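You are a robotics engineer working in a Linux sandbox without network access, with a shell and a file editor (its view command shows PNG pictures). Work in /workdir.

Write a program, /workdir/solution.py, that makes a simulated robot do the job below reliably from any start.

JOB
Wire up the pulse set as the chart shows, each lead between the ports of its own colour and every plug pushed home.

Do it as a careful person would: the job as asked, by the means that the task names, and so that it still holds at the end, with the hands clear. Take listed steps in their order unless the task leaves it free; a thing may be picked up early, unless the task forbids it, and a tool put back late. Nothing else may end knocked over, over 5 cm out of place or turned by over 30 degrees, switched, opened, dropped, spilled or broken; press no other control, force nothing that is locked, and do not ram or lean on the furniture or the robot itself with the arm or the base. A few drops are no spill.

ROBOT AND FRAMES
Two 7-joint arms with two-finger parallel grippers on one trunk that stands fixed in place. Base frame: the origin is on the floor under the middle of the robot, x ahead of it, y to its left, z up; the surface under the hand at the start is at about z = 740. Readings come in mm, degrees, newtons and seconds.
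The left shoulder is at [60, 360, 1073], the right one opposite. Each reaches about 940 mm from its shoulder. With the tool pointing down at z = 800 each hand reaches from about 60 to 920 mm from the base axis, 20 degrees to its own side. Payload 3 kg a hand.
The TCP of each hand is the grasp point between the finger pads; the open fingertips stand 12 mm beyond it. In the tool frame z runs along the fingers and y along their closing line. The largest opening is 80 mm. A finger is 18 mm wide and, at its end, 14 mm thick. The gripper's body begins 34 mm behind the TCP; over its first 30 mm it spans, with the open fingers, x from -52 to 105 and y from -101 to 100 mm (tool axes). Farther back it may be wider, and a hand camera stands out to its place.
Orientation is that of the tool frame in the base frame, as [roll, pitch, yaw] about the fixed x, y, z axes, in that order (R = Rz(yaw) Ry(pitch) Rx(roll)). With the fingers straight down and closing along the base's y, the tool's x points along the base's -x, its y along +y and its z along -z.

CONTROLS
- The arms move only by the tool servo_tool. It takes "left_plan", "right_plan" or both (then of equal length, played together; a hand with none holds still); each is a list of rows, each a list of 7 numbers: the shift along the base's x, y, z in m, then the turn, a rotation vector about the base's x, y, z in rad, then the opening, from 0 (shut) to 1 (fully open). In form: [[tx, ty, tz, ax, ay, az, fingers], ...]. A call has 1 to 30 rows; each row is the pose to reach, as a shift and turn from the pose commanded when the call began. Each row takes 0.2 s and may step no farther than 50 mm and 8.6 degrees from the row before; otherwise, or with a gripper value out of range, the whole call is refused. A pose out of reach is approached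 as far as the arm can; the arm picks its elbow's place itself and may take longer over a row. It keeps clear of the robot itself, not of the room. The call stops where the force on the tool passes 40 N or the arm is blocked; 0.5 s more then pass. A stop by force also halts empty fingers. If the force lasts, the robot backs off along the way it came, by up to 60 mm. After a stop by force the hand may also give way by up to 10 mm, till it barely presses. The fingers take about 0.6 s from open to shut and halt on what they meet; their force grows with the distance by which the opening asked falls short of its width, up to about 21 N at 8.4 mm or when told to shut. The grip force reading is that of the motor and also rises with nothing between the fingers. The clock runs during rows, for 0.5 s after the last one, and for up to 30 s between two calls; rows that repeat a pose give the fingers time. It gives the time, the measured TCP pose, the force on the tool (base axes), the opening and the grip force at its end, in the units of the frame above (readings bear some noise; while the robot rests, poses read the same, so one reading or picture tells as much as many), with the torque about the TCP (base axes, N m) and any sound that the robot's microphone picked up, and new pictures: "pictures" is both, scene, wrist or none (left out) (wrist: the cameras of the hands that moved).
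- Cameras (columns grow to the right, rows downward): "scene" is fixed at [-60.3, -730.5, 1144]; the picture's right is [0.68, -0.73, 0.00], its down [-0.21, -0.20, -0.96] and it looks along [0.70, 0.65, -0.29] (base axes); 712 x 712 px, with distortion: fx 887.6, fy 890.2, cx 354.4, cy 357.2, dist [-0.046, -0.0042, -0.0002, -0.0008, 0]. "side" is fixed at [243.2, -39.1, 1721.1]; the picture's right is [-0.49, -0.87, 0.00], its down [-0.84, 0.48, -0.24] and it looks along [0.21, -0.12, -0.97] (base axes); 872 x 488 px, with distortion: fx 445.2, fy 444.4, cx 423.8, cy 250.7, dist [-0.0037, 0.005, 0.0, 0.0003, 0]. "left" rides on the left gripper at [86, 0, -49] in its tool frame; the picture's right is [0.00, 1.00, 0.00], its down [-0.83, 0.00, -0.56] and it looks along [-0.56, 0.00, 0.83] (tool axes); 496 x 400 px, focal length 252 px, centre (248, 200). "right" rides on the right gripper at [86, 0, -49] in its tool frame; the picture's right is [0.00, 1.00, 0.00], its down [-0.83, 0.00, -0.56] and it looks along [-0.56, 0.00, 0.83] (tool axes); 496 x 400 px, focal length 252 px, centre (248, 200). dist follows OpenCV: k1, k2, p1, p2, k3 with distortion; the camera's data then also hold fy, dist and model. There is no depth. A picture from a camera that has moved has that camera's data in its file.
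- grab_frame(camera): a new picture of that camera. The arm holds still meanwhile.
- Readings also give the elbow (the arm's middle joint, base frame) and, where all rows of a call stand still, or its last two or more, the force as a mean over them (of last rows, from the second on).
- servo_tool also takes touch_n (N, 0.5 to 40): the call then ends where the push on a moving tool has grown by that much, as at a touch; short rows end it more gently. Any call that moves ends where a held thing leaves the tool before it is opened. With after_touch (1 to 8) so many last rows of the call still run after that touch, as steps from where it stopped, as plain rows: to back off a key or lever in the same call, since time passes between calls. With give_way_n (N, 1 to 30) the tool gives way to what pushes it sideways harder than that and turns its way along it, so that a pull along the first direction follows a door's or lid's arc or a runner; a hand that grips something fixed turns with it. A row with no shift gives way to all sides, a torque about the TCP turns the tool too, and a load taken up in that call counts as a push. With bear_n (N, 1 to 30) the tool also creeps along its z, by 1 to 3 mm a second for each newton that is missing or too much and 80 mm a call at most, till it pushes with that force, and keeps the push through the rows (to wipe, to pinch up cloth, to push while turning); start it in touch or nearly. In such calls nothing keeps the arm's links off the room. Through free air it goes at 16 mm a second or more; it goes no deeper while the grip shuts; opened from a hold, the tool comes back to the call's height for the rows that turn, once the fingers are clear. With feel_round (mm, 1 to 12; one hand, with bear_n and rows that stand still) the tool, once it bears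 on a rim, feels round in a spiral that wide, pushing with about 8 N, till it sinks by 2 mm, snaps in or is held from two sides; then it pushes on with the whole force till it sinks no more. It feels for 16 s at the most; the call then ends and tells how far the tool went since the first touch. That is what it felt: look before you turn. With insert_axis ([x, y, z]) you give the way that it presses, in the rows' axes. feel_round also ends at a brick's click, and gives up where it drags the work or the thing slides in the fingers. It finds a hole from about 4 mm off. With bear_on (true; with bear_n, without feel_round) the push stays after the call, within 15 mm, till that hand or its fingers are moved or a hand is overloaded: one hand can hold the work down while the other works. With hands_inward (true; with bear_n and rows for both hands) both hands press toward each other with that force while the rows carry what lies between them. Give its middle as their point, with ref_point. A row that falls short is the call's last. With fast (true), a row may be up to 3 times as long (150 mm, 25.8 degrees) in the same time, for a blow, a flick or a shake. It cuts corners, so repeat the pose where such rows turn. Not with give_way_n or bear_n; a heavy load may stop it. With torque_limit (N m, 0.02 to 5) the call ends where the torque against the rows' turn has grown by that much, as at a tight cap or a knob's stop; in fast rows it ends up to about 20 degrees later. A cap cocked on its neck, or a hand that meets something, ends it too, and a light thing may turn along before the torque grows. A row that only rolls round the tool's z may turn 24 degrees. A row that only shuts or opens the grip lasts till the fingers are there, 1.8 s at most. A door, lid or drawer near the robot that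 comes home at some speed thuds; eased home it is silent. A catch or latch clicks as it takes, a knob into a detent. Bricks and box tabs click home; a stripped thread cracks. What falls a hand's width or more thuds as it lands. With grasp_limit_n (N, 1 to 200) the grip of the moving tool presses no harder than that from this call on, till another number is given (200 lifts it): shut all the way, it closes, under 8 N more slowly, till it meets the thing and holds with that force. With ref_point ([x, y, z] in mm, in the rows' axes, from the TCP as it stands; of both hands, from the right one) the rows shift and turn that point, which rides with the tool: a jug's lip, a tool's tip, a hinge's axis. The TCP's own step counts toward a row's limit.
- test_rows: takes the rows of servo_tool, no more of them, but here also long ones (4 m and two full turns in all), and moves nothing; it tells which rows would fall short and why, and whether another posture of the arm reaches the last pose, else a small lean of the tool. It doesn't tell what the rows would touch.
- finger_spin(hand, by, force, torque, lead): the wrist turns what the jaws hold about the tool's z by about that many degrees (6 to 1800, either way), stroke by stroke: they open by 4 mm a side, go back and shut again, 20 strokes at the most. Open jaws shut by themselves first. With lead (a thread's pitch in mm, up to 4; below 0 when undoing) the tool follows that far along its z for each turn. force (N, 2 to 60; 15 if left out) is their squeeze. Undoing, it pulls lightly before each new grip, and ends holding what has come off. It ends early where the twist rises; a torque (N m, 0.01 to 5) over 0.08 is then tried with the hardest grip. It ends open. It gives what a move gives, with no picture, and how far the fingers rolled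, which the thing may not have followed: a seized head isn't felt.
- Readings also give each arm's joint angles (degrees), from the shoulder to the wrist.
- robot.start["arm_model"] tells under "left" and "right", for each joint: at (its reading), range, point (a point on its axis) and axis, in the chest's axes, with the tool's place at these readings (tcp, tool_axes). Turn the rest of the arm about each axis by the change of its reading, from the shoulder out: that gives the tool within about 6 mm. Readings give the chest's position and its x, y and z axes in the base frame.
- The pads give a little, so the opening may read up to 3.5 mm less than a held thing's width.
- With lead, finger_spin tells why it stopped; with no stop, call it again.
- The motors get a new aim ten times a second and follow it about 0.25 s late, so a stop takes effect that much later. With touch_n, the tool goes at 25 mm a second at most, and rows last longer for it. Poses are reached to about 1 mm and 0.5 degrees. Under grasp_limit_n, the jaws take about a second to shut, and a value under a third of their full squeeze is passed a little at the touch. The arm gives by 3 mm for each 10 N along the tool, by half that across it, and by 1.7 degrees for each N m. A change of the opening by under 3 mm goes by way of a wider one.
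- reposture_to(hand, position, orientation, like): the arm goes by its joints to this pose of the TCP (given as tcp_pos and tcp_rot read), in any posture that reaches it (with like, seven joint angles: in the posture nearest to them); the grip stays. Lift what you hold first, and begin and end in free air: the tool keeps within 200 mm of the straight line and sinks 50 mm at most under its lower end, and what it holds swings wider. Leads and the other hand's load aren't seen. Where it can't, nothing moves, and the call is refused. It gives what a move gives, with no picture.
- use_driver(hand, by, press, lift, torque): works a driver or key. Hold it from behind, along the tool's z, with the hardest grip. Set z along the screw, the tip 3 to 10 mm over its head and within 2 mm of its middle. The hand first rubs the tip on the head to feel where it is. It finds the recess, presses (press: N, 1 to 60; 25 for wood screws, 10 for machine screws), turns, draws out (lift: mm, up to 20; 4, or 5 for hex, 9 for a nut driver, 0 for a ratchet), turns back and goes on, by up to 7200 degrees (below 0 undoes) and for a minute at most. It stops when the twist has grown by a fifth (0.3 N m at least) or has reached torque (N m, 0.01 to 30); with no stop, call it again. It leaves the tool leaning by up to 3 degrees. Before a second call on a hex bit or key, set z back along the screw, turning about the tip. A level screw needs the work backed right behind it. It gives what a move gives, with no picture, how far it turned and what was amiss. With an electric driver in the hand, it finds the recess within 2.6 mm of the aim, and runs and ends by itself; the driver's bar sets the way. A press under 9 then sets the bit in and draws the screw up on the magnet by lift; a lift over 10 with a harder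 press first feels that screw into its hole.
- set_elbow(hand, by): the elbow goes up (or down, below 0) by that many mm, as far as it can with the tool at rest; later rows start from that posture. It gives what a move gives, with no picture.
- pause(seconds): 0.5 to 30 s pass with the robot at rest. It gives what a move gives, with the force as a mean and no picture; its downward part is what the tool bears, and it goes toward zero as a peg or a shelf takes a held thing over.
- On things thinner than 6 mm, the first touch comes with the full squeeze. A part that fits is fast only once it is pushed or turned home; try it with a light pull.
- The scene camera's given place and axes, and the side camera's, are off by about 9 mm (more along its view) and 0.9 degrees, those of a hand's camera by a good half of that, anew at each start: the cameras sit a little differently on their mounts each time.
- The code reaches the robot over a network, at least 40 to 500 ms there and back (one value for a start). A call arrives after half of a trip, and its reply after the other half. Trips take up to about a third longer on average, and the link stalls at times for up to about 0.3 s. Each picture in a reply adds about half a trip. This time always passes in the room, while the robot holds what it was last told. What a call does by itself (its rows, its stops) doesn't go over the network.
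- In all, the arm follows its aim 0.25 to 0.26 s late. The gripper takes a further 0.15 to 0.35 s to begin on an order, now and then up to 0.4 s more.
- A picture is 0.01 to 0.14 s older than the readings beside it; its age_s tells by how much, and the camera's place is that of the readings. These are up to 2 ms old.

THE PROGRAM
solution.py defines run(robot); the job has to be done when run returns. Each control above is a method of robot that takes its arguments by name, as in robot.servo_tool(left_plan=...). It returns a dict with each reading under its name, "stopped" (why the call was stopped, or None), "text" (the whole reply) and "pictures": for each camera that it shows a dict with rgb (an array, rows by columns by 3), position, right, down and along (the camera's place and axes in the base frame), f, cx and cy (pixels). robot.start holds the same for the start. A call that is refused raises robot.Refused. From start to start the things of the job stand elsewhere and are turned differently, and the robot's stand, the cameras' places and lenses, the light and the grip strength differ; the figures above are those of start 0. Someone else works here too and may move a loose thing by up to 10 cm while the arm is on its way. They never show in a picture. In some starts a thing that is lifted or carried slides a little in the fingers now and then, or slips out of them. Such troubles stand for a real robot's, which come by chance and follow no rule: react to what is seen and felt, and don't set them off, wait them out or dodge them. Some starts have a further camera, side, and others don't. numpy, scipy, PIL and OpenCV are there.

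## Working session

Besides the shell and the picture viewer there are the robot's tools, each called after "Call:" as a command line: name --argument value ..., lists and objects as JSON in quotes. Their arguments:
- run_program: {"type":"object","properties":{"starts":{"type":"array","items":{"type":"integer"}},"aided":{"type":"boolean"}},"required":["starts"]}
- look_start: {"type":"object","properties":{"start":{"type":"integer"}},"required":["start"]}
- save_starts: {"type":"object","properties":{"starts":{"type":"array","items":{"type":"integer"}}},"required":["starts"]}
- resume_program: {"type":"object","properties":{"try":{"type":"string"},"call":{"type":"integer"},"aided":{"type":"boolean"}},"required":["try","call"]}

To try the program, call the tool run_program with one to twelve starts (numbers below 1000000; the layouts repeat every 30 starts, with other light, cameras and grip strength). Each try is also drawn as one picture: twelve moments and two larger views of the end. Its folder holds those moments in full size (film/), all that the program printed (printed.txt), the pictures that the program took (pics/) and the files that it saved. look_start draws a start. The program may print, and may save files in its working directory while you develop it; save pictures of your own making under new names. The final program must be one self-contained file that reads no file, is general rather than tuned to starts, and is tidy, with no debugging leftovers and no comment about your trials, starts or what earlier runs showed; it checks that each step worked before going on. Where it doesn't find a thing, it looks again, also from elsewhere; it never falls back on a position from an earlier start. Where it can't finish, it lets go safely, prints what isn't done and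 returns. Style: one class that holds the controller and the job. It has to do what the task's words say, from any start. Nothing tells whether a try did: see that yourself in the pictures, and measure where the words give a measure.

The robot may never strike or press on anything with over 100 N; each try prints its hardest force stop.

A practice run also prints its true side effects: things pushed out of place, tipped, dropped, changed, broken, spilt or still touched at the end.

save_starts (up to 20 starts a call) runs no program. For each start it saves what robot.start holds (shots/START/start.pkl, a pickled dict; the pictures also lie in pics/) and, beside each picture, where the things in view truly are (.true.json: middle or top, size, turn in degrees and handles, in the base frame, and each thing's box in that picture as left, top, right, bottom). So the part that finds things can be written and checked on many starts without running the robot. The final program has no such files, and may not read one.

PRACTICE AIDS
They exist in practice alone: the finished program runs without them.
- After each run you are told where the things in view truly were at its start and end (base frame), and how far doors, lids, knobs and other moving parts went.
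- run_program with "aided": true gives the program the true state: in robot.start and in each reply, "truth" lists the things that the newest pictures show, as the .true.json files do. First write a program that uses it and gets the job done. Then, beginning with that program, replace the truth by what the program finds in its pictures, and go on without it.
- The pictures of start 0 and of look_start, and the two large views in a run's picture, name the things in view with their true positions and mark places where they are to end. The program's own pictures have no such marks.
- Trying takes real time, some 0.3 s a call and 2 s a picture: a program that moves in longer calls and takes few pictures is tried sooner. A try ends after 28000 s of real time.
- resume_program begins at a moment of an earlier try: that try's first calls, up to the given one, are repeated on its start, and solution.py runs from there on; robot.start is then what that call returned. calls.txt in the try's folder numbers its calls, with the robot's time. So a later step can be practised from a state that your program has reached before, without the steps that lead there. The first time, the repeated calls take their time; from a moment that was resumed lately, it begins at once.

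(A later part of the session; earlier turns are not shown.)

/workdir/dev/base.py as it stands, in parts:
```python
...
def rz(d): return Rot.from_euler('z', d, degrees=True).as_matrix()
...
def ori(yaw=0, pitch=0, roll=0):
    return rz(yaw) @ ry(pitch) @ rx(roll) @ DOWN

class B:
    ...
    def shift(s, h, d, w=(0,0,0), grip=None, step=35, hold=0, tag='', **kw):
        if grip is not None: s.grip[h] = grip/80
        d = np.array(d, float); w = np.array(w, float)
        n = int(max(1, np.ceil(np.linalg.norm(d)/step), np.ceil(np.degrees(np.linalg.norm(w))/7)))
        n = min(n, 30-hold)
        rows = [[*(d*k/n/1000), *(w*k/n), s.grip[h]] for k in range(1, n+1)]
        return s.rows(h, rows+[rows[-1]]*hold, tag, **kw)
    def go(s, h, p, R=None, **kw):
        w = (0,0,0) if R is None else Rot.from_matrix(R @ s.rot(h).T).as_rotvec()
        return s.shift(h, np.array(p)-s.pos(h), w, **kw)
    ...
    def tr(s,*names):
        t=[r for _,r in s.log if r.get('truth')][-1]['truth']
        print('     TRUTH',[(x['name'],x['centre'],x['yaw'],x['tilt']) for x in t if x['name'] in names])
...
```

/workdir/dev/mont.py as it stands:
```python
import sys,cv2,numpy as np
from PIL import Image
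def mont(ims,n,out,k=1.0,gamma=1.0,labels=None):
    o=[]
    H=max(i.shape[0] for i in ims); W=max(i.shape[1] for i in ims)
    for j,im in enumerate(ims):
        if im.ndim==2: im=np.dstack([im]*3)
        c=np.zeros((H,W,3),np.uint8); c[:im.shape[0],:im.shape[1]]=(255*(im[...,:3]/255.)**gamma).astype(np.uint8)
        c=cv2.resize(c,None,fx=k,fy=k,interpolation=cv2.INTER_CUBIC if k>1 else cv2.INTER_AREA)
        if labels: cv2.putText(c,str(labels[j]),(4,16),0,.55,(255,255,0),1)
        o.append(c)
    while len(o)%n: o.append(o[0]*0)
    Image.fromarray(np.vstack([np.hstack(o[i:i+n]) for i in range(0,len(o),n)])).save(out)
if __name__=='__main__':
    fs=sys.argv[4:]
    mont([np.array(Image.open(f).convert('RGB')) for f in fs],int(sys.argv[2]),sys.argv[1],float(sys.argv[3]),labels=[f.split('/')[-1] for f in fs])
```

```bash
cd /workdir; cat runs/004_start0/printed.txt | sed "s/('green plug', \[472[^)]*), //"; cat > dev/z.py <<'E'
import sys; sys.path.insert(0,'dev')
import pickle,numpy as np,cv2
from mont import mont
L=pickle.load(open(f'runs/{sys.argv[1]}/log.pkl','rb'))
ims=[];lab=[]
for i,(t,r) in enumerate(L):
  for h in ('left','right'):
    if h not in r['pictures'] or (i==0): continue
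    x,y=248,330
    im=r['pictures'][h]['rgb'][y-70:y+70,x-60:x+60].astype(float)
    g=255/np.percentile(im,90)*.7
    ims.append(np.clip(im*g,0,255).astype(np.uint8)); lab.append(i)
mont(ims,5,'dev/z.png',3,0.8,lab)
E
python3 dev/z.py 004_start0
```

```text
1  t 28.4 right [546.3, -259.1, 771.4] [-179.9, -0.2, 170.1] F [0.12, -0.25, -0.04] M [0.0, 0.0, 0.0] o 12.3 20.6 STOP None
     TRUTH [('green plug', [551.0, -260.0, 764.0], -100.0, 90), ('tone speaker', [625.0, -274.0, 765.0], -100.0, 0)]
2  t 29.9 right [548.0, -259.6, 772.6] [-179.9, -0.2, 170.1] F [-0.16, -0.29, 0.05] M [-0.02, -0.03, 0.0] o 12.3 21.2 STOP None
     TRUTH [('green plug', [553.0, -260.0, 765.0], -100.0, 90), ('tone speaker', [625.0, -274.0, 765.0], -100.0, 0)]
3  t 31.4 right [548.4, -260.0, 772.5] [-179.9, -0.2, 170.1] F [-0.06, -0.03, -0.14] M [0.02, 0.0, 0.0] o 12.3 21.1 STOP None
     TRUTH [('green plug', [553.0, -261.0, 765.0], -100.0, 90), ('tone speaker', [625.0, -274.0, 765.0], -100.0, 0)]
4  t 32.9 right [549.6, -260.2, 771.8] [-179.9, -0.1, 170.1] F [-1.34, 0.3, 1.28] M [0.0, -0.01, 0.01] o 12.3 20.7 STOP None
     TRUTH [('green plug', [554.0, -261.0, 765.0], -100.0, 90), ('tone speaker', [625.0, -274.0, 765.0], -100.0, 0)]
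5  t 34.4 right [549.8, -260.3, 771.9] [-179.9, -0.2, 170.1] F [-3.66, 0.35, 1.46] M [-0.04, 0.01, 0.03] o 12.3 20.9 STOP None
     TRUTH [('green plug', [555.0, -261.0, 765.0], -100.0, 90), ('tone speaker', [625.0, -274.0, 765.0], -100.0, 0)]
6  t 35.8 right [551.0, -260.3, 772.5] [-179.9, -0.2, 170.0] F [-5.2, -0.11, 2.49] M [-0.02, -0.06, -0.04] o 12.3 20.7 STOP None
     TRUTH [('green plug', [556.0, -261.0, 765.0], -100.0, 90), ('tone speaker', [626.0, -274.0, 765.0], -100.0, 0)]
7  t 37.3 right [554.0, -261.0, 772.9] [-179.9, -0.1, 170.1] F [-2.6, 0.52, 2.18] M [0.02, -0.03, 0.0] o 12.3 20.8 STOP None
     TRUTH [('green plug', [559.0, -262.0, 766.0], -100.0, 90), ('tone speaker', [626.0, -274.0, 765.0], -100.0, 0)]
8  t 38.8 right [555.7, -261.4, 772.9] [-179.9, 0.0, 170.2] F [-1.95, 1.39, 2.87] M [-0.03, -0.07, 0.04] o 12.3 21.0 STOP None
     TRUTH [('green plug', [561.0, -262.0, 766.0], -100.0, 90), ('tone speaker', [626.0, -274.0, 765.0], -100.0, 0)]
9  t 40.3 right [556.8, -261.5, 772.8] [-179.9, 0.0, 170.1] F [-3.67, 0.42, 3.76] M [0.0, -0.08, 0.01] o 12.3 21.2 STOP None
     TRUTH [('green plug', [562.0, -262.0, 766.0], -100.0, 90), ('tone speaker', [626.0, -274.0, 765.0], -100.0, 0)]
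10  t 41.8 right [557.9, -261.9, 773.1] [-179.9, -0.1, 170.2] F [-5.29, 1.59, 3.69] M [-0.01, -0.1, 0.03] o 12.3 20.8 STOP None
     TRUTH [('green plug', [563.0, -263.0, 766.0], -100.0, 90), ('tone speaker', [626.0, -274.0, 765.0], -100.0, 0)]
11  t 43.3 right [558.6, -262.0, 772.9] [-179.9, -0.1, 170.2] F [-7.1, 1.85, 4.45] M [0.02, -0.06, 0.05] o 12.3 21.2 STOP None
     TRUTH [('green plug', [563.0, -263.0, 766.0], -100.0, 90), ('tone speaker', [626.0, -274.0, 765.0], -100.0, 0)]
12  t 44.8 right [561.5, -263.1, 772.9] [-179.9, -0.1, 170.2] F [-6.15, 1.4, 3.81] M [-0.03, -0.04, -0.01] o 12.3 20.9 STOP None
     TRUTH [('green plug', [566.0, -264.0, 766.0], -100.0, 90), ('tone speaker', [628.0, -274.0, 765.0], -99.0, 0)]
13  t 46.3 right [563.1, -263.1, 772.8] [-179.9, 0.0, 170.1] F [-7.01, -0.07, 5.72] M [-0.02, -0.08, 0.01] o 12.3 21.0 STOP None
     TRUTH [('green plug', [568.0, -264.0, 766.0], -100.0, 90), ('tone speaker', [628.0, -274.0, 765.0], -99.0, 0)]
14  t 47.8 right [564.4, -263.6, 772.9] [-179.9, -0.1, 170.2] F [-6.22, 1.72, 3.35] M [-0.02, -0.06, 0.02] o 12.3 21.1 STOP None
      ['heard: snap']
     TRUTH [('green plug', [569.0, -264.0, 766.0], -100.0, 90), ('tone speaker', [628.0, -274.0, 765.0], -99.0, 0)]
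15  t 49.3 right [565.0, -263.6, 772.8] [-179.9, -0.2, 170.2] F [-7.49, 1.08, 4.18] M [-0.02, -0.04, 0.04] o 12.3 20.7 STOP None
     TRUTH [('green plug', [570.0, -264.0, 766.0], -100.0, 90), ('tone speaker', [628.0, -274.0, 765.0], -99.0, 0)]
```

View /workdir/dev/z.png

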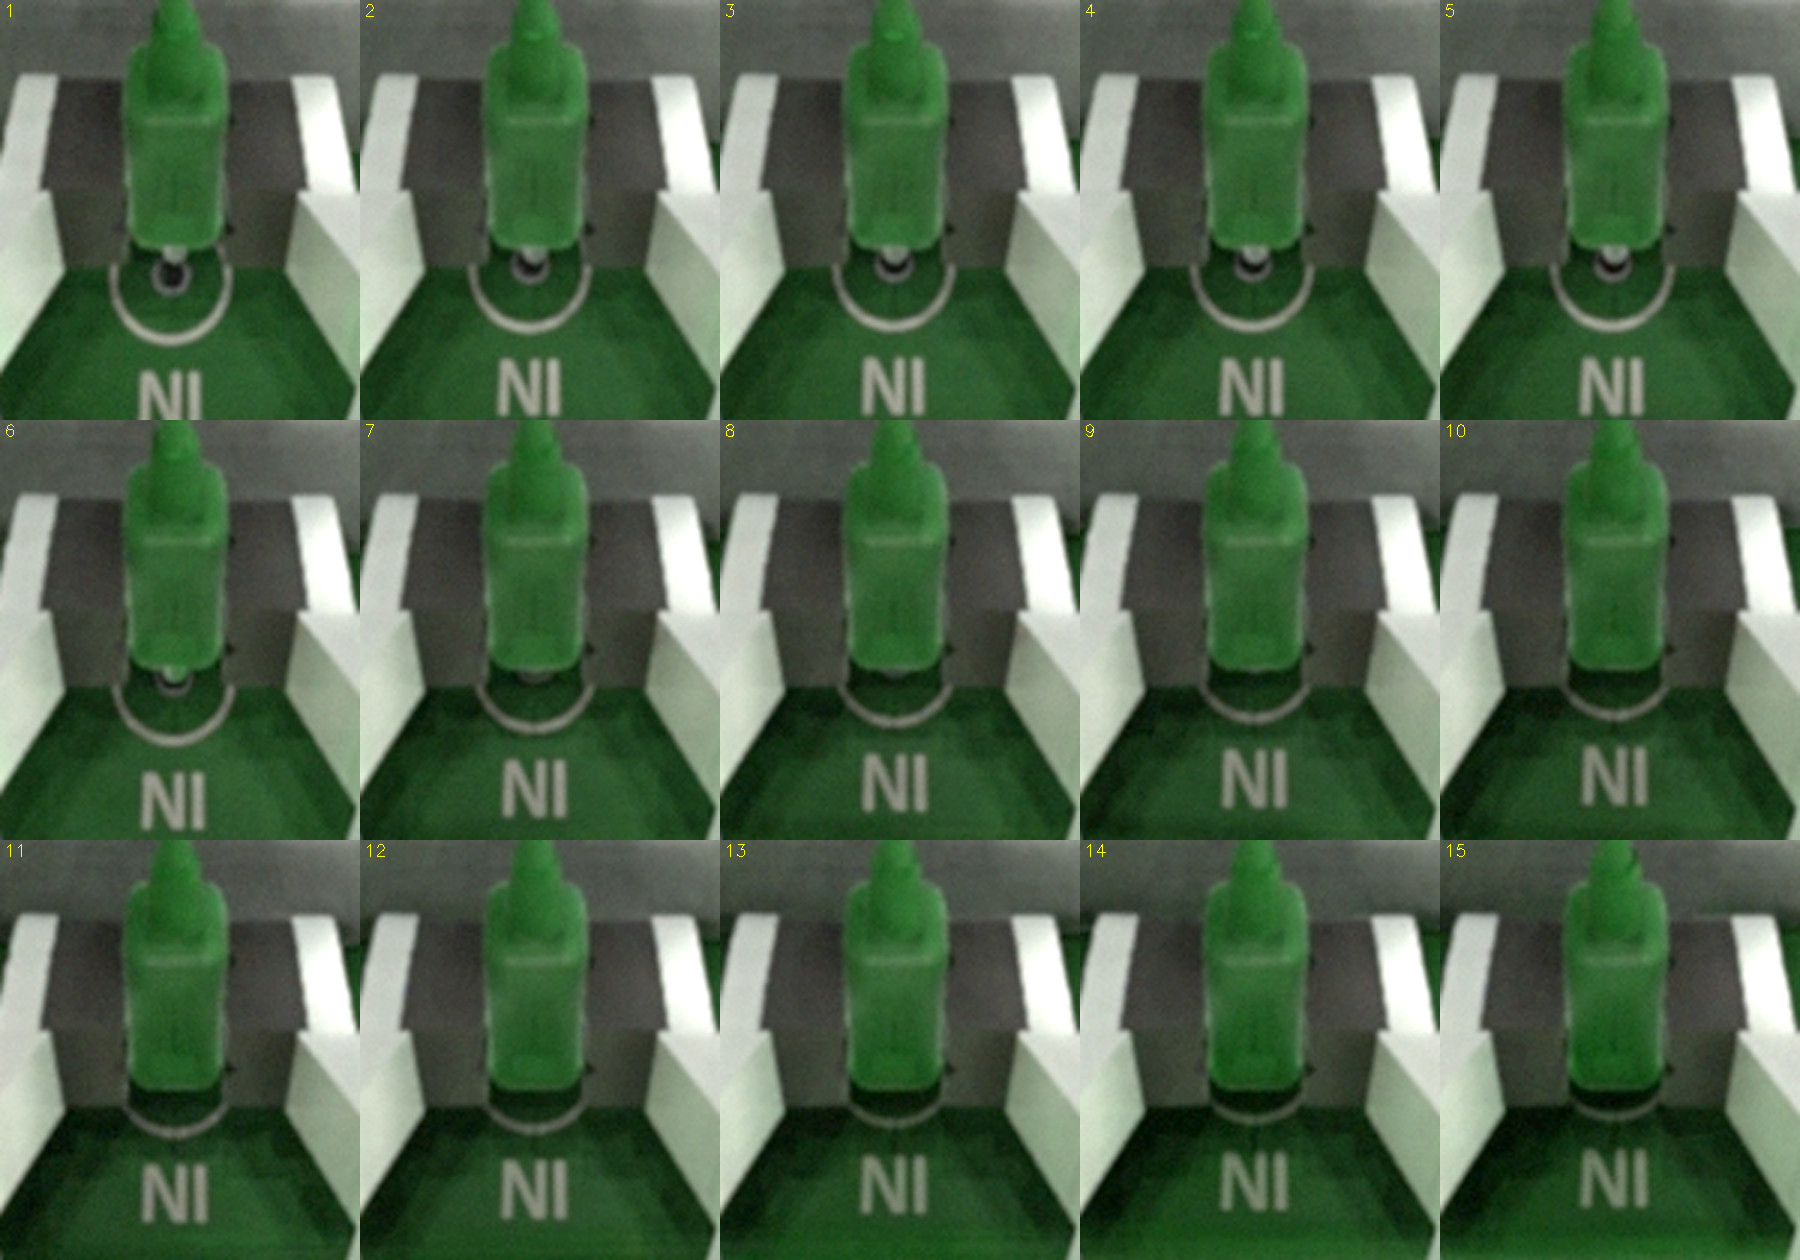

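```bash
cd /workdir; cat > dev/p2.py <<'E'
def probe(b, robot):
    h='right'; v=rz(-10)[:,0]; w=rz(-10)[:,1]
    def T(): b.tr('green plug','tone speaker')
    b.shift(h,v*2+[0,0,2.2]+w*.3,hold=3,pictures='wrist'); T()
    def step(d,fz,pic):
        F=np.array(b.last[h+'_mean force'])
        b.shift(h,v*d+w*(F@w)*.08+np.array([0,0,(F[2]-fz)*.2]),hold=4,**({'pictures':'wrist'} if pic else {}))
        if pic: T()
    for i in range(24): step(1,0,i%3==2)
    print('DOWN 2')
    for i in range(6): step(1,2,i%3==2)
    print('DOWN 5')
    for i in range(9): step(1,5,i%3==2)
    print('PULL')
    for i in range(12): step(-1,0,i%3==2)
    print('PULL down')
    for i in range(12): step(-1,7,i%3==2)
E
cat dev/base.py dev/p2.py > solution.py
```

```text
(no output)
```

Call:
resume_program --try "003_start0" --call 17 --aided true

```text
start 0: the program ran to its end; ended at 132 s after 64 calls; force stops 0; side effects: green lead b is still touched; picture: runs/005_start0/film.png
truly, at the start (base frame, mm): black lead middle [455.0, 14.0, 743.0]; black plug middle [534.0, -53.0, 746.0], turned -103.0 degrees; black plug middle [556.0, 38.0, 746.0], turned -103.0 degrees; blue lead middle [342.0, 54.0, 742.0]; blue plug middle [465.0, -95.0, 746.0], turned -101.0 degrees; blue plug middle [511.0, 149.0, 746.0], turned -101.0 degrees; orange lead middle [399.0, -288.0, 742.0]; orange plug middle [531.0, -146.0, 746.0], turned -83.0 degrees; orange plug middle [561.0, -394.0, 746.0], turned -83.0 degrees; green lead middle [392.0, -270.0, 743.0]; green plug middle [472.0, -200.0, 746.0], turned -75.0 degrees; green plug middle [495.0, -290.0, 746.0], turned -75.0 degrees; tone speaker middle [625.0, -274.0, 765.0], turned -100.0 degrees; orange palm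 pad middle [700.0, -404.0, 770.0], turned -94.0 degrees; battery pack middle [678.0, 46.0, 763.0], turned -92.0 degrees; blue palm pad middle [717.0, 164.0, 770.0], turned -80.0 degrees
truly, at the end (base frame, mm): black lead middle [455.0, 14.0, 743.0]; black plug middle [534.0, -53.0, 746.0], turned -103.0 degrees; black plug middle [556.0, 38.0, 746.0], turned -103.0 degrees; blue lead middle [342.0, 54.0, 742.0]; blue plug middle [465.0, -95.0, 746.0], turned -101.0 degrees; blue plug middle [511.0, 149.0, 746.0], turned -101.0 degrees; orange lead middle [399.0, -288.0, 742.0]; orange plug middle [531.0, -146.0, 746.0], turned -83.0 degrees; orange plug middle [561.0, -394.0, 746.0], turned -83.0 degrees; green lead middle [446.0, -262.0, 748.0]; green plug middle [483.0, -180.0, 746.0], turned -58.0 degrees; green plug middle [567.0, -264.0, 765.0], turned -100.0 degrees; tone speaker middle [637.0, -275.0, 765.0], turned -98.0 degrees; pulse controller middle [680.0, -114.0, 765.0], turned -84.0 degrees; orange palm pad middle [700.0, -404.0, 770.0], turned -94.0 degrees; yellow peg middle [370.0, 291.0, 761.0], turned 90.0 degrees
.3 right [572.7, -264.3, 772.8] [-179.9, 0.1, 170.0] F [1.27, -1.58, -0.32] M [0.05, -0.01, -0.01] o 12.3 20.8 STOP None
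     TRUTH [('green plug', [483.0, -180.0, 746.0], -58.0, 90), ('green plug', [577.0, -265.0, 766.0], -100.0, 91), ('tone speaker', [639.0, -276.0, 765.0], -100.0, 0)]
PULL down
53  t 114.0 right [572.5, -264.5, 772.8] [180.0, 0.3, 170.2] F [2.15, 1.44, 2.27] M [0.01, -0.07, 0.07] o 12.3 20.5 STOP None
54  t 115.6 right [572.3, -264.4, 772.6] [-180.0, 0.5, 170.0] F [4.48, -0.96, 3.45] M [-0.04, -0.14, 0.01] o 12.3 21.7 STOP None
55  t 117.2 right [571.5, -264.3, 772.3] [180.0, 0.7, 170.1] F [5.26, 0.03, 5.46] M [-0.04, -0.21, 0.09] o 12.3 21.5 STOP None
     TRUTH [('green plug', [483.0, -180.0, 746.0], -58.0, 90), ('green plug', [577.0, -265.0, 765.0], -100.0, 91), ('tone speaker', [638.0, -276.0, 765.0], -100.0, 1)]
56  t 119.0 right [571.0, -264.3, 772.2] [180.0, 0.7, 170.1] F [5.38, 0.3, 5.4] M [-0.04, -0.22, 0.08] o 12.3 21.1 STOP None
57  t 120.6 right [569.1, -264.3, 772.5] [180.0, 0.6, 170.1] F [3.65, 0.14, 6.14] M [-0.06, -0.17, 0.03] o 12.3 20.8 STOP None
58  t 122.2 right [567.6, -264.0, 772.3] [180.0, 0.6, 170.1] F [3.36, 0.64, 6.28] M [-0.03, -0.24, 0.03] o 12.3 21.1 STOP None
     TRUTH [('green plug', [483.0, -180.0, 746.0], -58.0, 90), ('green plug', [572.0, -265.0, 765.0], -100.0, 91), ('tone speaker', [637.0, -275.0, 765.0], -98.0, 0)]
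59  t 123.9 right [567.4, -263.8, 772.1] [180.0, 0.8, 170.0] F [3.39, -1.28, 7.88] M [-0.04, -0.26, 0.02] o 12.3 20.9 STOP None
60  t 125.5 right [566.1, -264.0, 772.1] [-180.0, 0.6, 170.1] F [2.93, 0.3, 6.34] M [-0.02, -0.22, 0.02] o 12.3 20.8 STOP None
61  t 127.1 right [565.6, -263.8, 772.0] [-180.0, 0.6, 170.0] F [3.33, -1.15, 6.04] M [-0.05, -0.23, 0.0] o 12.3 21.3 STOP None
     TRUTH [('green plug', [483.0, -180.0, 746.0], -58.0, 90), ('green plug', [571.0, -265.0, 765.0], -100.0, 92), ('tone speaker', [637.0, -275.0, 765.0], -98.0, 0)]
62  t 128.8 right [563.4, -263.2, 772.1] [-180.0, 0.6, 170.0] F [1.58, -1.17, 6.56] M [-0.05, -0.21, 0.01] o 12.3 21.0 STOP None
63  t 130.4 right [563.3, -263.2, 771.7] [-180.0, 0.7, 170.0] F [0.94, -0.55, 7.66] M [-0.03, -0.24, 0.01] o 12.3 21.5 STOP None
64  t 132.1 right [562.1, -263.1, 771.6] [-180.0, 0.6, 170.0] F [1.62, -0.95, 6.34] M [-0.03, -0.23, -0.02] o 12.3 20.9 STOP None
     TRUTH [('green plug', [483.0, -180.0, 746.0], -58.0, 90), ('green plug', [567.0, -264.0, 765.0], -100.0, 92), ('tone speaker', [637.0, -275.0, 765.0], -98.0, 0)]
```

```bash
cd /workdir; cat runs/005_start0/printed.txt | sed "s/('green plug', \[47[^)]*), //; s/STOP None//"
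```

```text
1  t 28.4 right [546.3, -259.1, 772.3] [-179.9, -0.2, 170.1] F [0.14, -0.24, -0.01] M [0.0, 0.0, 0.0] o 12.3 20.6 
     TRUTH [('green plug', [551.0, -260.0, 765.0], -100.0, 90), ('tone speaker', [625.0, -274.0, 765.0], -100.0, 0)]
2  t 30.1 right [547.1, -259.2, 773.5] [-179.9, -0.2, 170.1] F [0.0, 0.01, 0.02] M [-0.02, -0.03, 0.02] o 12.3 20.8 
3  t 31.7 right [548.1, -260.1, 773.7] [-179.9, -0.2, 170.1] F [-0.03, 0.05, -0.45] M [0.0, 0.03, 0.0] o 12.3 21.0 
4  t 33.3 right [548.6, -259.4, 772.8] [-179.9, -0.2, 170.1] F [-0.1, 0.01, -0.13] M [0.03, -0.01, 0.02] o 12.3 21.6 
     TRUTH [('green plug', [553.0, -260.0, 765.0], -100.0, 90), ('tone speaker', [625.0, -274.0, 765.0], -100.0, 0)]
5  t 35.0 right [548.6, -259.4, 772.8] [-179.9, -0.2, 170.1] F [-0.19, 0.01, -0.01] M [-0.03, 0.0, 0.02] o 12.3 21.2 
6  t 36.6 right [550.1, -260.0, 772.9] [-179.9, -0.2, 170.0] F [-1.5, -0.75, 0.33] M [0.0, -0.03, -0.03] o 12.3 21.6 
7  t 38.2 right [551.3, -260.7, 773.3] [-179.9, -0.2, 170.1] F [-0.55, 0.17, -0.3] M [0.01, 0.02, 0.04] o 12.3 21.0 
     TRUTH [('green plug', [556.0, -262.0, 766.0], -100.0, 90), ('tone speaker', [625.0, -274.0, 765.0], -100.0, 0)]
8  t 39.9 right [552.2, -260.7, 773.4] [-179.9, -0.2, 170.0] F [-1.93, 0.09, 0.43] M [-0.02, 0.0, -0.05] o 12.3 21.1 
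9  t 41.5 right [553.2, -260.8, 773.1] [-179.9, 0.0, 170.0] F [-2.79, -0.59, 2.2] M [0.0, -0.04, -0.04] o 12.3 20.6 
10  t 43.2 right [554.2, -261.2, 773.1] [-179.9, -0.2, 170.0] F [-2.49, -0.42, 0.94] M [0.02, 0.01, -0.01] o 12.3 21.2 
     TRUTH [('green plug', [559.0, -262.0, 766.0], -100.0, 90), ('tone speaker', [625.0, -274.0, 765.0], -100.0, 0)]
11  t 44.9 right [555.4, -261.9, 773.3] [-179.9, -0.2, 170.1] F [-1.98, 0.38, -1.03] M [-0.01, 0.03, 0.01] o 12.3 21.1 
12  t 46.5 right [556.5, -262.0, 773.2] [-179.9, -0.2, 170.1] F [-3.87, 0.58, 0.16] M [-0.01, 0.02, 0.0] o 12.3 20.4 
13  t 48.1 right [557.4, -261.8, 773.3] [-179.9, -0.2, 170.1] F [-3.38, 0.84, 0.14] M [0.0, -0.01, -0.01] o 12.3 20.4 
     TRUTH [('green plug', [562.0, -263.0, 766.0], -100.0, 90), ('tone speaker', [626.0, -274.0, 765.0], -100.0, 0)]
14  t 49.8 right [559.3, -262.5, 773.3] [-179.9, -0.2, 170.1] F [-1.72, 0.96, -0.6] M [0.03, -0.02, 0.01] o 12.3 20.9 
15  t 51.4 right [559.4, -262.5, 773.3] [-179.9, -0.2, 170.1] F [-4.29, 0.26, 0.95] M [0.03, 0.01, 0.01] o 12.3 20.8 
16  t 53.0 right [560.0, -262.5, 773.6] [-179.9, -0.3, 170.1] F [-2.99, 0.44, -0.79] M [-0.03, 0.03, 0.01] o 12.3 20.8 
     TRUTH [('green plug', [565.0, -263.0, 766.0], -100.0, 90), ('tone speaker', [628.0, -274.0, 765.0], -100.0, 0)]
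17  t 54.7 right [561.2, -262.5, 773.9] [-179.9, -0.3, 170.1] F [-2.7, 0.49, -1.14] M [0.0, 0.07, 0.01] o 12.3 21.0 
18  t 56.4 right [562.0, -262.4, 773.4] [-179.9, -0.2, 170.1] F [-3.46, 0.57, 0.11] M [-0.02, 0.01, 0.0] o 12.3 20.7 
19  t 58.0 right [563.8, -262.8, 773.3] [-179.9, -0.2, 170.0] F [-2.33, -0.12, -0.4] M [0.0, 0.01, -0.02] o 12.3 21.3 
     TRUTH [('green plug', [569.0, -264.0, 766.0], -100.0, 90), ('tone speaker', [632.0, -275.0, 765.0], -100.0, 0)]
20  t 59.7 right [564.8, -262.5, 773.4] [-179.9, -0.2, 170.1] F [-2.88, 0.56, 0.22] M [0.0, 0.02, 0.0] o 12.3 20.9 
21  t 61.3 right [566.1, -263.5, 773.4] [-179.9, -0.2, 170.2] F [-2.02, 1.32, -0.17] M [0.04, 0.03, 0.03] o 12.3 20.6 
22  t 62.9 right [566.7, -263.8, 773.0] [-179.9, 0.0, 170.1] F [-2.22, 0.81, 2.48] M [-0.03, -0.09, 0.01] o 12.3 20.5 
     TRUTH [('green plug', [571.0, -265.0, 766.0], -100.0, 90), ('tone speaker', [634.0, -275.0, 765.0], -100.0, 0)]
23  t 64.6 right [566.7, -263.7, 773.0] [-179.9, 0.0, 169.9] F [-3.31, -0.99, 3.15] M [-0.03, -0.07, -0.06] o 12.3 21.0 
24  t 66.2 right [567.1, -263.8, 773.1] [-179.9, -0.2, 170.1] F [-3.65, 0.12, 1.41] M [-0.02, -0.03, -0.03] o 12.3 20.5 
25  t 67.9 right [569.6, -263.8, 773.4] [-179.9, -0.2, 170.1] F [-1.36, 0.2, -1.68] M [0.02, 0.01, -0.04] o 12.3 21.4 
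     TRUTH [('green plug', [574.0, -265.0, 766.0], -100.0, 90), ('tone speaker', [637.0, -276.0, 765.0], -100.0, 0)]
DOWN 2
26  t 69.5 right [569.6, -263.8, 773.3] [-179.9, -0.2, 170.1] F [-0.5, 0.01, -1.25] M [0.02, 0.03, 0.04] o 12.3 21.1 
27  t 71.2 right [570.0, -263.7, 773.1] [-179.9, -0.1, 170.1] F [-4.53, -0.16, 2.54] M [-0.04, -0.01, -0.04] o 12.3 21.4 
28  t 72.8 right [571.9, -264.3, 773.1] [-179.9, -0.2, 170.1] F [-2.12, 0.67, 0.6] M [-0.02, 0.02, -0.01] o 12.3 20.7 
     TRUTH [('green plug', [576.0, -265.0, 766.0], -100.0, 90), ('tone speaker', [639.0, -276.0, 765.0], -100.0, 0)]
29  t 74.5 right [571.9, -264.3, 773.1] [-179.9, -0.2, 170.1] F [-2.41, 0.5, 0.27] M [0.0, 0.01, 0.02] o 12.3 20.8 
30  t 76.1 right [573.2, -264.9, 773.2] [-179.9, -0.2, 170.1] F [-2.78, 0.84, 0.61] M [0.01, -0.03, 0.0] o 12.3 20.8 
31  t 77.7 right [573.9, -265.0, 773.3] [-179.9, -0.1, 170.1] F [-4.95, 0.37, 3.51] M [-0.01, -0.05, -0.06] o 12.3 21.6 
     TRUTH [('green plug', [579.0, -266.0, 766.0], -100.0, 90), ('tone speaker', [641.0, -277.0, 765.0], -100.0, 0)]
DOWN 5
32  t 79.5 right [576.0, -265.0, 772.9] [-179.9, 0.0, 170.0] F [-4.46, 0.03, 3.3] M [-0.01, -0.05, 0.0] o 12.3 21.1 
33  t 81.1 right [576.5, -265.0, 772.9] [-179.9, 0.0, 170.1] F [-5.23, -0.03, 3.54] M [-0.02, -0.11, -0.02] o 12.3 21.3 
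34  t 82.7 right [577.2, -264.8, 773.1] [-179.9, 0.0, 170.1] F [-4.68, -0.13, 3.15] M [-0.04, -0.04, -0.05] o 12.3 20.9 
     TRUTH [('green plug', [480.0, -186.0, 746.0], -63.0, 90), ('green plug', [582.0, -266.0, 766.0], -100.0, 90), ('tone speaker', [644.0, -277.0, 765.0], -100.0, 0)]
35  t 84.4 right [579.1, -265.5, 772.9] [-180.0, 0.1, 170.1] F [-5.4, 1.21, 4.85] M [0.0, -0.14, 0.03] o 12.3 21.0 
36  t 86.0 right [579.2, -265.5, 772.9] [-180.0, 0.1, 170.1] F [-5.79, 1.12, 4.92] M [-0.01, -0.1, 0.02] o 12.3 21.0 
37  t 87.6 right [581.3, -265.8, 772.8] [-180.0, 0.3, 170.1] F [-5.44, 1.08, 5.1] M [-0.01, -0.11, 0.0] o 12.3 21.4 
     TRUTH [('green plug', [481.0, -183.0, 746.0], -61.0, 90), ('green plug', [586.0, -267.0, 766.0], -100.0, 90), ('tone speaker', [648.0, -278.0, 765.0], -100.0, 0)]
38  t 89.3 right [581.4, -265.8, 772.8] [-180.0, 0.3, 170.1] F [-5.9, 1.44, 5.19] M [-0.04, -0.1, -0.05] o 12.3 20.8 
39  t 91.0 right [583.2, -266.3, 772.5] [-180.0, 0.3, 170.1] F [-4.85, 0.9, 4.74] M [-0.04, -0.13, 0.0] o 12.3 20.8 
40  t 92.6 right [585.0, -266.6, 772.7] [-180.0, 0.3, 170.1] F [-4.68, 0.72, 5.03] M [0.0, -0.11, 0.02] o 12.3 20.9 
     TRUTH [('green plug', [483.0, -181.0, 746.0], -59.0, 90), ('green plug', [590.0, -267.0, 766.0], -100.0, 91), ('tone speaker', [651.0, -278.0, 765.0], -100.0, 0)]
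PULL
41  t 94.3 right [585.0, -266.8, 772.7] [180.0, 0.4, 170.2] F [-3.23, 2.36, 4.46] M [0.0, -0.1, 0.06] o 12.3 21.1 
42  t 95.9 right [584.5, -266.9, 772.8] [180.0, 0.2, 170.1] F [2.44, 0.37, 0.33] M [-0.02, 0.0, 0.0] o 12.3 21.2 
43  t 97.5 right [582.3, -266.4, 772.6] [-179.9, 0.1, 170.0] F [2.09, -1.27, -0.05] M [-0.04, 0.01, -0.06] o 12.3 20.9 
     TRUTH [('green plug', [483.0, -181.0, 746.0], -59.0, 90), ('green plug', [587.0, -267.0, 766.0], -100.0, 91), ('tone speaker', [649.0, -278.0, 765.0], -100.0, 0)]
44  t 99.2 right [582.0, -266.3, 772.5] [180.0, 0.3, 170.1] F [3.08, -1.14, 1.28] M [0.0, -0.11, -0.03] o 12.3 21.1 
45  t 100.8 right [580.3, -265.7, 772.8] [-179.9, 0.1, 170.0] F [2.11, -1.07, 0.17] M [-0.01, -0.01, -0.03] o 12.3 20.8 
46  t 102.4 right [580.0, -265.4, 772.8] [-179.9, 0.1, 170.0] F [2.35, -1.73, 0.21] M [-0.02, -0.01, -0.02] o 12.3 21.0 
     TRUTH [('green plug', [483.0, -180.0, 746.0], -58.0, 90), ('green plug', [585.0, -266.0, 766.0], -100.0, 91), ('tone speaker', [646.0, -278.0, 765.0], -100.0, 0)]
47  t 104.1 right [578.2, -265.0, 772.6] [-179.9, 0.1, 170.0] F [2.29, -1.04, 0.16] M [-0.02, -0.02, -0.02] o 12.3 20.8 
48  t 105.8 right [576.4, -264.9, 772.9] [-179.9, -0.1, 170.1] F [0.1, -0.36, -1.79] M [0.03, 0.14, -0.04] o 12.3 20.8 
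49  t 107.4 right [576.0, -265.4, 772.8] [-180.0, 0.1, 170.2] F [1.45, 0.84, -1.04] M [0.0, 0.04, -0.01] o 12.3 21.4 
     TRUTH [('green plug', [483.0, -180.0, 746.0], -58.0, 90), ('green plug', [581.0, -266.0, 766.0], -100.0, 91), ('tone speaker', [643.0, -277.0, 765.0], -100.0, 0)]
50  t 109.1 right [574.9, -265.6, 772.6] [-179.9, 0.1, 170.1] F [2.14, -0.22, 0.08] M [-0.01, 0.03, 0.01] o 12.3 21.1 
51  t 110.7 right [573.0, -264.8, 772.8] [-179.9, 0.1, 170.0] F [0.32, -1.28, 0.32] M [-0.01, -0.02, -0.06] o 12.3 20.7 
52  t 112.3 right [572.7, -264.3, 772.8] [-179.9, 0.1, 170.0] F [1.27, -1.58, -0.32] M [0.05, -0.01, -0.01] o 12.3 20.8 
     TRUTH [('green plug', [483.0, -180.0, 746.0], -58.0, 90), ('green plug', [577.0, -265.0, 766.0], -100.0, 91), ('tone speaker', [639.0, -276.0, 765.0], -100.0, 0)]
PULL down
53  t 114.0 right [572.5, -264.5, 772.8] [180.0, 0.3, 170.2] F [2.15, 1.44, 2.27] M [0.01, -0.07, 0.07] o 12.3 20.5 
54  t 115.6 right [572.3, -264.4, 772.6] [-180.0, 0.5, 170.0] F [4.48, -0.96, 3.45] M [-0.04, -0.14, 0.01] o 12.3 21.7 
55  t 117.2 right [571.5, -264.3, 772.3] [180.0, 0.7, 170.1] F [5.26, 0.03, 5.46] M [-0.04, -0.21, 0.09] o 12.3 21.5 
     TRUTH [('green plug', [483.0, -180.0, 746.0], -58.0, 90), ('green plug', [577.0, -265.0, 765.0], -100.0, 91), ('tone speaker', [638.0, -276.0, 765.0], -100.0, 1)]
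56  t 119.0 right [571.0, -264.3, 772.2] [180.0, 0.7, 170.1] F [5.38, 0.3, 5.4] M [-0.04, -0.22, 0.08] o 12.3 21.1 
57  t 120.6 right [569.1, -264.3, 772.5] [180.0, 0.6, 170.1] F [3.65, 0.14, 6.14] M [-0.06, -0.17, 0.03] o 12.3 20.8 
58  t 122.2 right [567.6, -264.0, 772.3] [180.0, 0.6, 170.1] F [3.36, 0.64, 6.28] M [-0.03, -0.24, 0.03] o 12.3 21.1 
     TRUTH [('green plug', [483.0, -180.0, 746.0], -58.0, 90), ('green plug', [572.0, -265.0, 765.0], -100.0, 91), ('tone speaker', [637.0, -275.0, 765.0], -98.0, 0)]
59  t 123.9 right [567.4, -263.8, 772.1] [180.0, 0.8, 170.0] F [3.39, -1.28, 7.88] M [-0.04, -0.26, 0.02] o 12.3 20.9 
60  t 125.5 right [566.1, -264.0, 772.1] [-180.0, 0.6, 170.1] F [2.93, 0.3, 6.34] M [-0.02, -0.22, 0.02] o 12.3 20.8 
61  t 127.1 right [565.6, -263.8, 772.0] [-180.0, 0.6, 170.0] F [3.33, -1.15, 6.04] M [-0.05, -0.23, 0.0] o 12.3 21.3 
     TRUTH [('green plug', [483.0, -180.0, 746.0], -58.0, 90), ('green plug', [571.0, -265.0, 765.0], -100.0, 92), ('tone speaker', [637.0, -275.0, 765.0], -98.0, 0)]
62  t 128.8 right [563.4, -263.2, 772.1] [-180.0, 0.6, 170.0] F [1.58, -1.17, 6.56] M [-0.05, -0.21, 0.01] o 12.3 21.0 
63  t 130.4 right [563.3, -263.2, 771.7] [-180.0, 0.7, 170.0] F [0.94, -0.55, 7.66] M [-0.03, -0.24, 0.01] o 12.3 21.5 
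64  t 132.1 right [562.1, -263.1, 771.6] [-180.0, 0.6, 170.0] F [1.62, -0.95, 6.34] M [-0.03, -0.23, -0.02] o 12.3 20.9 
     TRUTH [('green plug', [483.0, -180.0, 746.0], -58.0, 90), ('green plug', [567.0, -264.0, 765.0], -100.0, 92), ('tone speaker', [637.0, -275.0, 765.0], -98.0, 0)]
```

```bash
cd /workdir; cat > dev/p3.py <<'E'
def probe(b, robot):
    known={}
    def upd():
        for _,r in b.log:
            for t in r.get('truth') or []: known[t['name']]=t
    upd()
    park={'left':[400,420,1000],'right':[400,-420,1000]}
    leads=[t for t in robot.start['truth'] if 'plug' in t['name']]
    mid=np.mean([t['centre'] for t in leads],0)
    for h in park: b.go(h,park[h],ori())
    for h,names,sg in (('right',['orange palm pad','tone speaker','pulse controller'],-1),('left',['blue palm pad','battery pack'],1)):
        for y in (280,150,0):
            b.go(h,[mid[0]+40,mid[1]+sg*y,900],ori(),hold=2,pictures='wrist',tag='over')
        upd()
        for n in names:
            t=known[n]; yaw=t['yaw']+90; v=rz(yaw)[:,0]; w=rz(yaw)[:,1]
            f=np.array(t['centre'])-v*t['size'][1]/2; f[2]=766
            for dy,d,z in ((-25,45,830),(25,45,830),(0,45,795)):
                b.go(h,[*(f-rz(yaw+dy)[:,0]*d)[:2],z],ori(yaw+dy),grip=80,hold=3,pictures='wrist',tag='port '+n)
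            b.go(h,f-v*20+[0,0,12],ori(yaw),grip=20,hold=2)
            b.shift(h,v*20,step=2,touch_n=2,tag='touch '+n)
            for N in (3,4,5,6,7,8,10,12,15):
                b.shift(h,-v*3,hold=1)
                r=b.shift(h,v*10,step=1,touch_n=N,tag=f'push {N}')
                if not r['stopped']: break
            print('RESULT',n,'slides below',N)
            b.shift(h,-v*30+[0,0,70])
        b.go(h,park[h],ori())
E
cat dev/base.py dev/p3.py > solution.py
```

```text
(no output)
```

Call:
run_program --starts '[0,7]' --aided true

```text
start 0: the program ran to its end; ended at 224 s after 126 calls; force stops 0; side effects: none; picture: runs/006_start0/film.png
truly, at the start (base frame, mm): black lead middle [455.0, 14.0, 743.0]; black plug middle [534.0, -53.0, 746.0], turned -103.0 degrees; black plug middle [556.0, 38.0, 746.0], turned -103.0 degrees; blue lead middle [342.0, 54.0, 742.0]; blue plug middle [465.0, -95.0, 746.0], turned -101.0 degrees; blue plug middle [511.0, 149.0, 746.0], turned -101.0 degrees; orange lead middle [399.0, -288.0, 742.0]; orange plug middle [531.0, -146.0, 746.0], turned -83.0 degrees; orange plug middle [561.0, -394.0, 746.0], turned -83.0 degrees; green lead middle [392.0, -270.0, 743.0]; green plug middle [472.0, -200.0, 746.0], turned -75.0 degrees; green plug middle [495.0, -290.0, 746.0], turned -75.0 degrees; tone speaker middle [625.0, -274.0, 765.0], turned -100.0 degrees; orange palm pad middle [700.0, -404.0, 770.0], turned -94.0 degrees; battery pack middle [678.0, 46.0, 763.0], turned -92.0 degrees; blue palm pad middle [717.0, 164.0, 770.0], turned -80.0 degrees
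truly, at the end (base frame, mm): black lead middle [455.0, 14.0, 743.0]; black plug middle [534.0, -53.0, 746.0], turned -103.0 degrees; black plug middle [556.0, 38.0, 746.0], turned -103.0 degrees; blue lead middle [342.0, 54.0, 742.0]; blue plug middle [465.0, -95.0, 746.0], turned -101.0 degrees; blue plug middle [511.0, 149.0, 746.0], turned -101.0 degrees; orange lead middle [399.0, -288.0, 742.0]; orange plug middle [531.0, -146.0, 746.0], turned -83.0 degrees; orange plug middle [561.0, -394.0, 746.0], turned -83.0 degrees; green lead middle [392.0, -270.0, 743.0]; green plug middle [472.0, -200.0, 746.0], turned -75.0 degrees; green plug middle [495.0, -290.0, 746.0], turned -75.0 degrees; pink peg middle [330.0, 363.0, 761.0], turned 90.0 degrees; white peg middle [370.0, 327.0, 761.0], turned 90.0 degrees; orange peg middle [330.0, 327.0, 761.0], turned 90.0 degrees; peg block middle [350.0, 345.0, 748.0], turned -90.0 degrees
ed pose now lies on the row's line, as far along as the tool got
      ["stopped in row 7 (left hand): the force on the tool changed by as much as was asked; the commanded pose now lies on the row's line, as far along as the tool got"]
117  t 207.7 left [608.7, 48.0, 777.8] [-179.9, 0.1, 177.7] F [0.2, 0.2, 0.4] M [0.0, 0.0, -0.04] o 19.3 0.0 STOP None
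118 push 8 t 209.8 left [614.0, 48.4, 779.5] [-179.9, 0.1, 177.7] F [-0.4, 0.3, 0.2] M [0.01, 0.01, 0.02] o 19.3 0.0 STOP stopped in row 7 (left hand): the force on the tool changed by as much as was asked; the commanded pose now lies on the row's line, as far along as the tool got
      ["stopped in row 7 (left hand): the force on the tool changed by as much as was asked; the commanded pose now lies on the row's line, as far along as the tool got"]
119  t 210.9 left [610.9, 48.7, 778.4] [-179.9, 0.1, 177.7] F [0.6, -0.9, -0.2] M [0.01, -0.02, -0.02] o 19.3 0.1 STOP None
120 push 10 t 212.7 left [614.2, 48.6, 777.9] [-179.9, 0.0, 177.7] F [0.5, 0.6, -0.3] M [0.01, 0.04, 0.01] o 19.3 0.1 STOP stopped in row 6 (left hand): the force on the tool changed by as much as was asked; the commanded pose now lies on the row's line, as far along as the tool got
      ["stopped in row 6 (left hand): the force on the tool changed by as much as was asked; the commanded pose now lies on the row's line, as far along as the tool got"]
121  t 213.8 left [611.6, 48.4, 778.2] [-179.9, 0.1, 177.7] F [1.0, -0.5, 0.0] M [-0.03, 0.02, -0.02] o 19.3 0.1 STOP None
122 push 12 t 216.3 left [617.1, 47.9, 778.5] [-179.9, 0.1, 177.7] F [0.1, -0.2, 0.0] M [0.0, 0.0, -0.01] o 19.3 0.0 STOP stopped in row 10 (left hand): the force on the tool changed by as much as was asked; the commanded pose now lies on the row's line, as far along as the tool got
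      ["stopped in row 10 (left hand): the force on the tool changed by as much as was asked; the commanded pose now lies on the row's line, as far along as the tool got"]
123  t 217.3 left [614.5, 47.7, 778.2] [-179.9, 0.1, 177.7] F [-0.1, 0.5, 0.6] M [-0.01, -0.02, 0.04] o 19.3 0.0 STOP None
124 push 15 t 219.9 left [623.5, 48.9, 777.6] [-179.9, 0.1, 177.7] F [-4.0, 0.0, 2.1] M [0.01, -0.08, 0.02] o 19.4 0.1 STOP None
RESULT battery pack slides below 15
125  t 221.2 left [594.1, 50.7, 848.4] [-179.9, 0.1, 177.8] F [0.4, 0.7, 0.2] M [-0.04, 0.02, 0.03] o 19.3 0.0 STOP None
126  t 224.4 left [400.5, 416.8, 1000.4] [179.9, 0.1, 180.0] F [-0.2, -0.1, -0.1] M [0.0, 0.01, -0.02] o 19.3 0.0 STOP None

start 7: the program ran to its end; ended at 228 s after 120 calls; force stops 0; side effects: none; picture: runs/006_start7/film.png
truly, at the start (base frame, mm): black lead middle [482.0, 103.0, 743.0]; black plug middle [563.0, 40.0, 746.0], turned -101.0 degrees; black plug middle [581.0, 131.0, 746.0], turned -101.0 degrees; blue lead middle [372.0, 47.0, 742.0]; blue plug middle [540.0, -49.0, 746.0], turned -80.0 degrees; blue plug middle [495.0, 196.0, 746.0], turned -80.0 degrees; orange lead middle [458.0, -207.0, 742.0]; orange plug middle [612.0, -90.0, 746.0], turned -93.0 degrees; orange plug middle [601.0, -339.0, 746.0], turned -93.0 degrees; green lead middle [516.0, -220.0, 743.0]; green plug middle [603.0, -161.0, 746.0], turned -82.0 degrees; green plug middle [616.0, -253.0, 746.0], turned -82.0 degrees; orange palm pad middle [717.0, -341.0, 770.0], turned -95.0 degrees; tone speaker middle [731.0, -224.0, 765.0], turned -84.0 degrees; blue palm pad middle [727.0, 206.0, 770.0], turned -84.0 degrees; battery pack middle [725.0, 86.0, 763.0], turned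 -92.0 degrees
truly, at the end (base frame, mm): black lead middle [482.0, 103.0, 743.0]; black plug middle [563.0, 40.0, 746.0], turned -101.0 degrees; black plug middle [581.0, 131.0, 746.0], turned -101.0 degrees; blue lead middle [372.0, 47.0, 742.0]; blue plug middle [540.0, -49.0, 746.0], turned -80.0 degrees; blue plug middle [495.0, 196.0, 746.0], turned -80.0 degrees; orange lead middle [458.0, -207.0, 742.0]; orange plug middle [612.0, -90.0, 746.0], turned -93.0 degrees; orange plug middle [601.0, -339.0, 746.0], turned -93.0 degrees; green lead middle [516.0, -220.0, 743.0]; green plug middle [603.0, -161.0, 746.0], turned -82.0 degrees; green plug middle [616.0, -253.0, 746.0], turned -82.0 degrees; pink peg middle [380.0, 413.0, 761.0], turned 90.0 degrees; red peg middle [420.0, 413.0, 761.0], turned 90.0 degrees; green peg middle [380.0, 449.0, 761.0], turned 90.0 degrees; purple peg middle [420.0, 449.0, 761.0], turned 90.0 degrees
d pose now lies on the row's line, as far along as the tool got
      ["stopped in row 8 (left hand): the force on the tool changed by as much as was asked; the commanded pose now lies on the row's line, as far along as the tool got"]
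111  t 209.9 left [657.8, 87.7, 776.9] [-180.0, 0.3, 178.0] F [-0.8, -1.2, 0.1] M [-0.02, 0.01, 0.02] o 20.2 0.0 STOP None
112 push 8 t 212.1 left [662.5, 87.5, 777.7] [180.0, 0.3, 178.1] F [0.1, 0.3, -0.4] M [-0.02, 0.02, 0.0] o 20.2 0.0 STOP stopped in row 7 (left hand): the force on the tool changed by as much as was asked; the commanded pose now lies on the row's line, as far along as the tool got
      ["stopped in row 7 (left hand): the force on the tool changed by as much as was asked; the commanded pose now lies on the row's line, as far along as the tool got"]
113  t 213.1 left [659.7, 88.5, 777.2] [-180.0, 0.3, 178.0] F [-0.6, -2.1, 0.1] M [0.01, 0.0, 0.0] o 20.2 0.0 STOP None
114 push 10 t 215.3 left [663.8, 88.4, 777.6] [-180.0, 0.3, 178.0] F [-1.2, -0.5, -0.2] M [-0.02, 0.0, -0.02] o 20.2 0.1 STOP stopped in row 7 (left hand): the force on the tool changed by as much as was asked; the commanded pose now lies on the row's line, as far along as the tool got
      ["stopped in row 7 (left hand): the force on the tool changed by as much as was asked; the commanded pose now lies on the row's line, as far along as the tool got"]
115  t 216.4 left [661.3, 89.2, 776.3] [-180.0, 0.3, 178.0] F [0.3, 1.3, 0.3] M [0.01, 0.01, 0.01] o 20.2 0.1 STOP None
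116 push 12 t 219.2 left [668.4, 87.6, 776.8] [-180.0, 0.3, 178.1] F [0.6, 0.6, -0.2] M [-0.03, -0.01, 0.01] o 20.2 0.1 STOP stopped in row 10 (left hand): the force on the tool changed by as much as was asked; the commanded pose now lies on the row's line, as far along as the tool got
      ["stopped in row 10 (left hand): the force on the tool changed by as much as was asked; the commanded pose now lies on the row's line, as far along as the tool got"]
117  t 220.3 left [665.8, 88.1, 776.1] [-180.0, 0.3, 178.1] F [-0.1, 0.6, -0.3] M [-0.01, 0.02, 0.01] o 20.2 0.1 STOP None
118 push 15 t 223.0 left [673.9, 87.2, 777.6] [180.0, 0.4, 178.0] F [-6.0, 0.8, 1.8] M [-0.02, -0.07, 0.0] o 20.2 0.0 STOP None
RESULT battery pack slides below 15
119  t 224.3 left [645.2, 88.8, 845.9] [180.0, 0.4, 178.1] F [0.2, 0.2, 0.0] M [-0.01, -0.01, 0.02] o 20.2 0.0 STOP None
120  t 227.6 left [399.6, 418.4, 998.6] [-179.8, -0.1, 179.5] F [-0.3, -1.2, 0.9] M [0.03, 0.01, 0.01] o 20.2 0.2 STOP None
```

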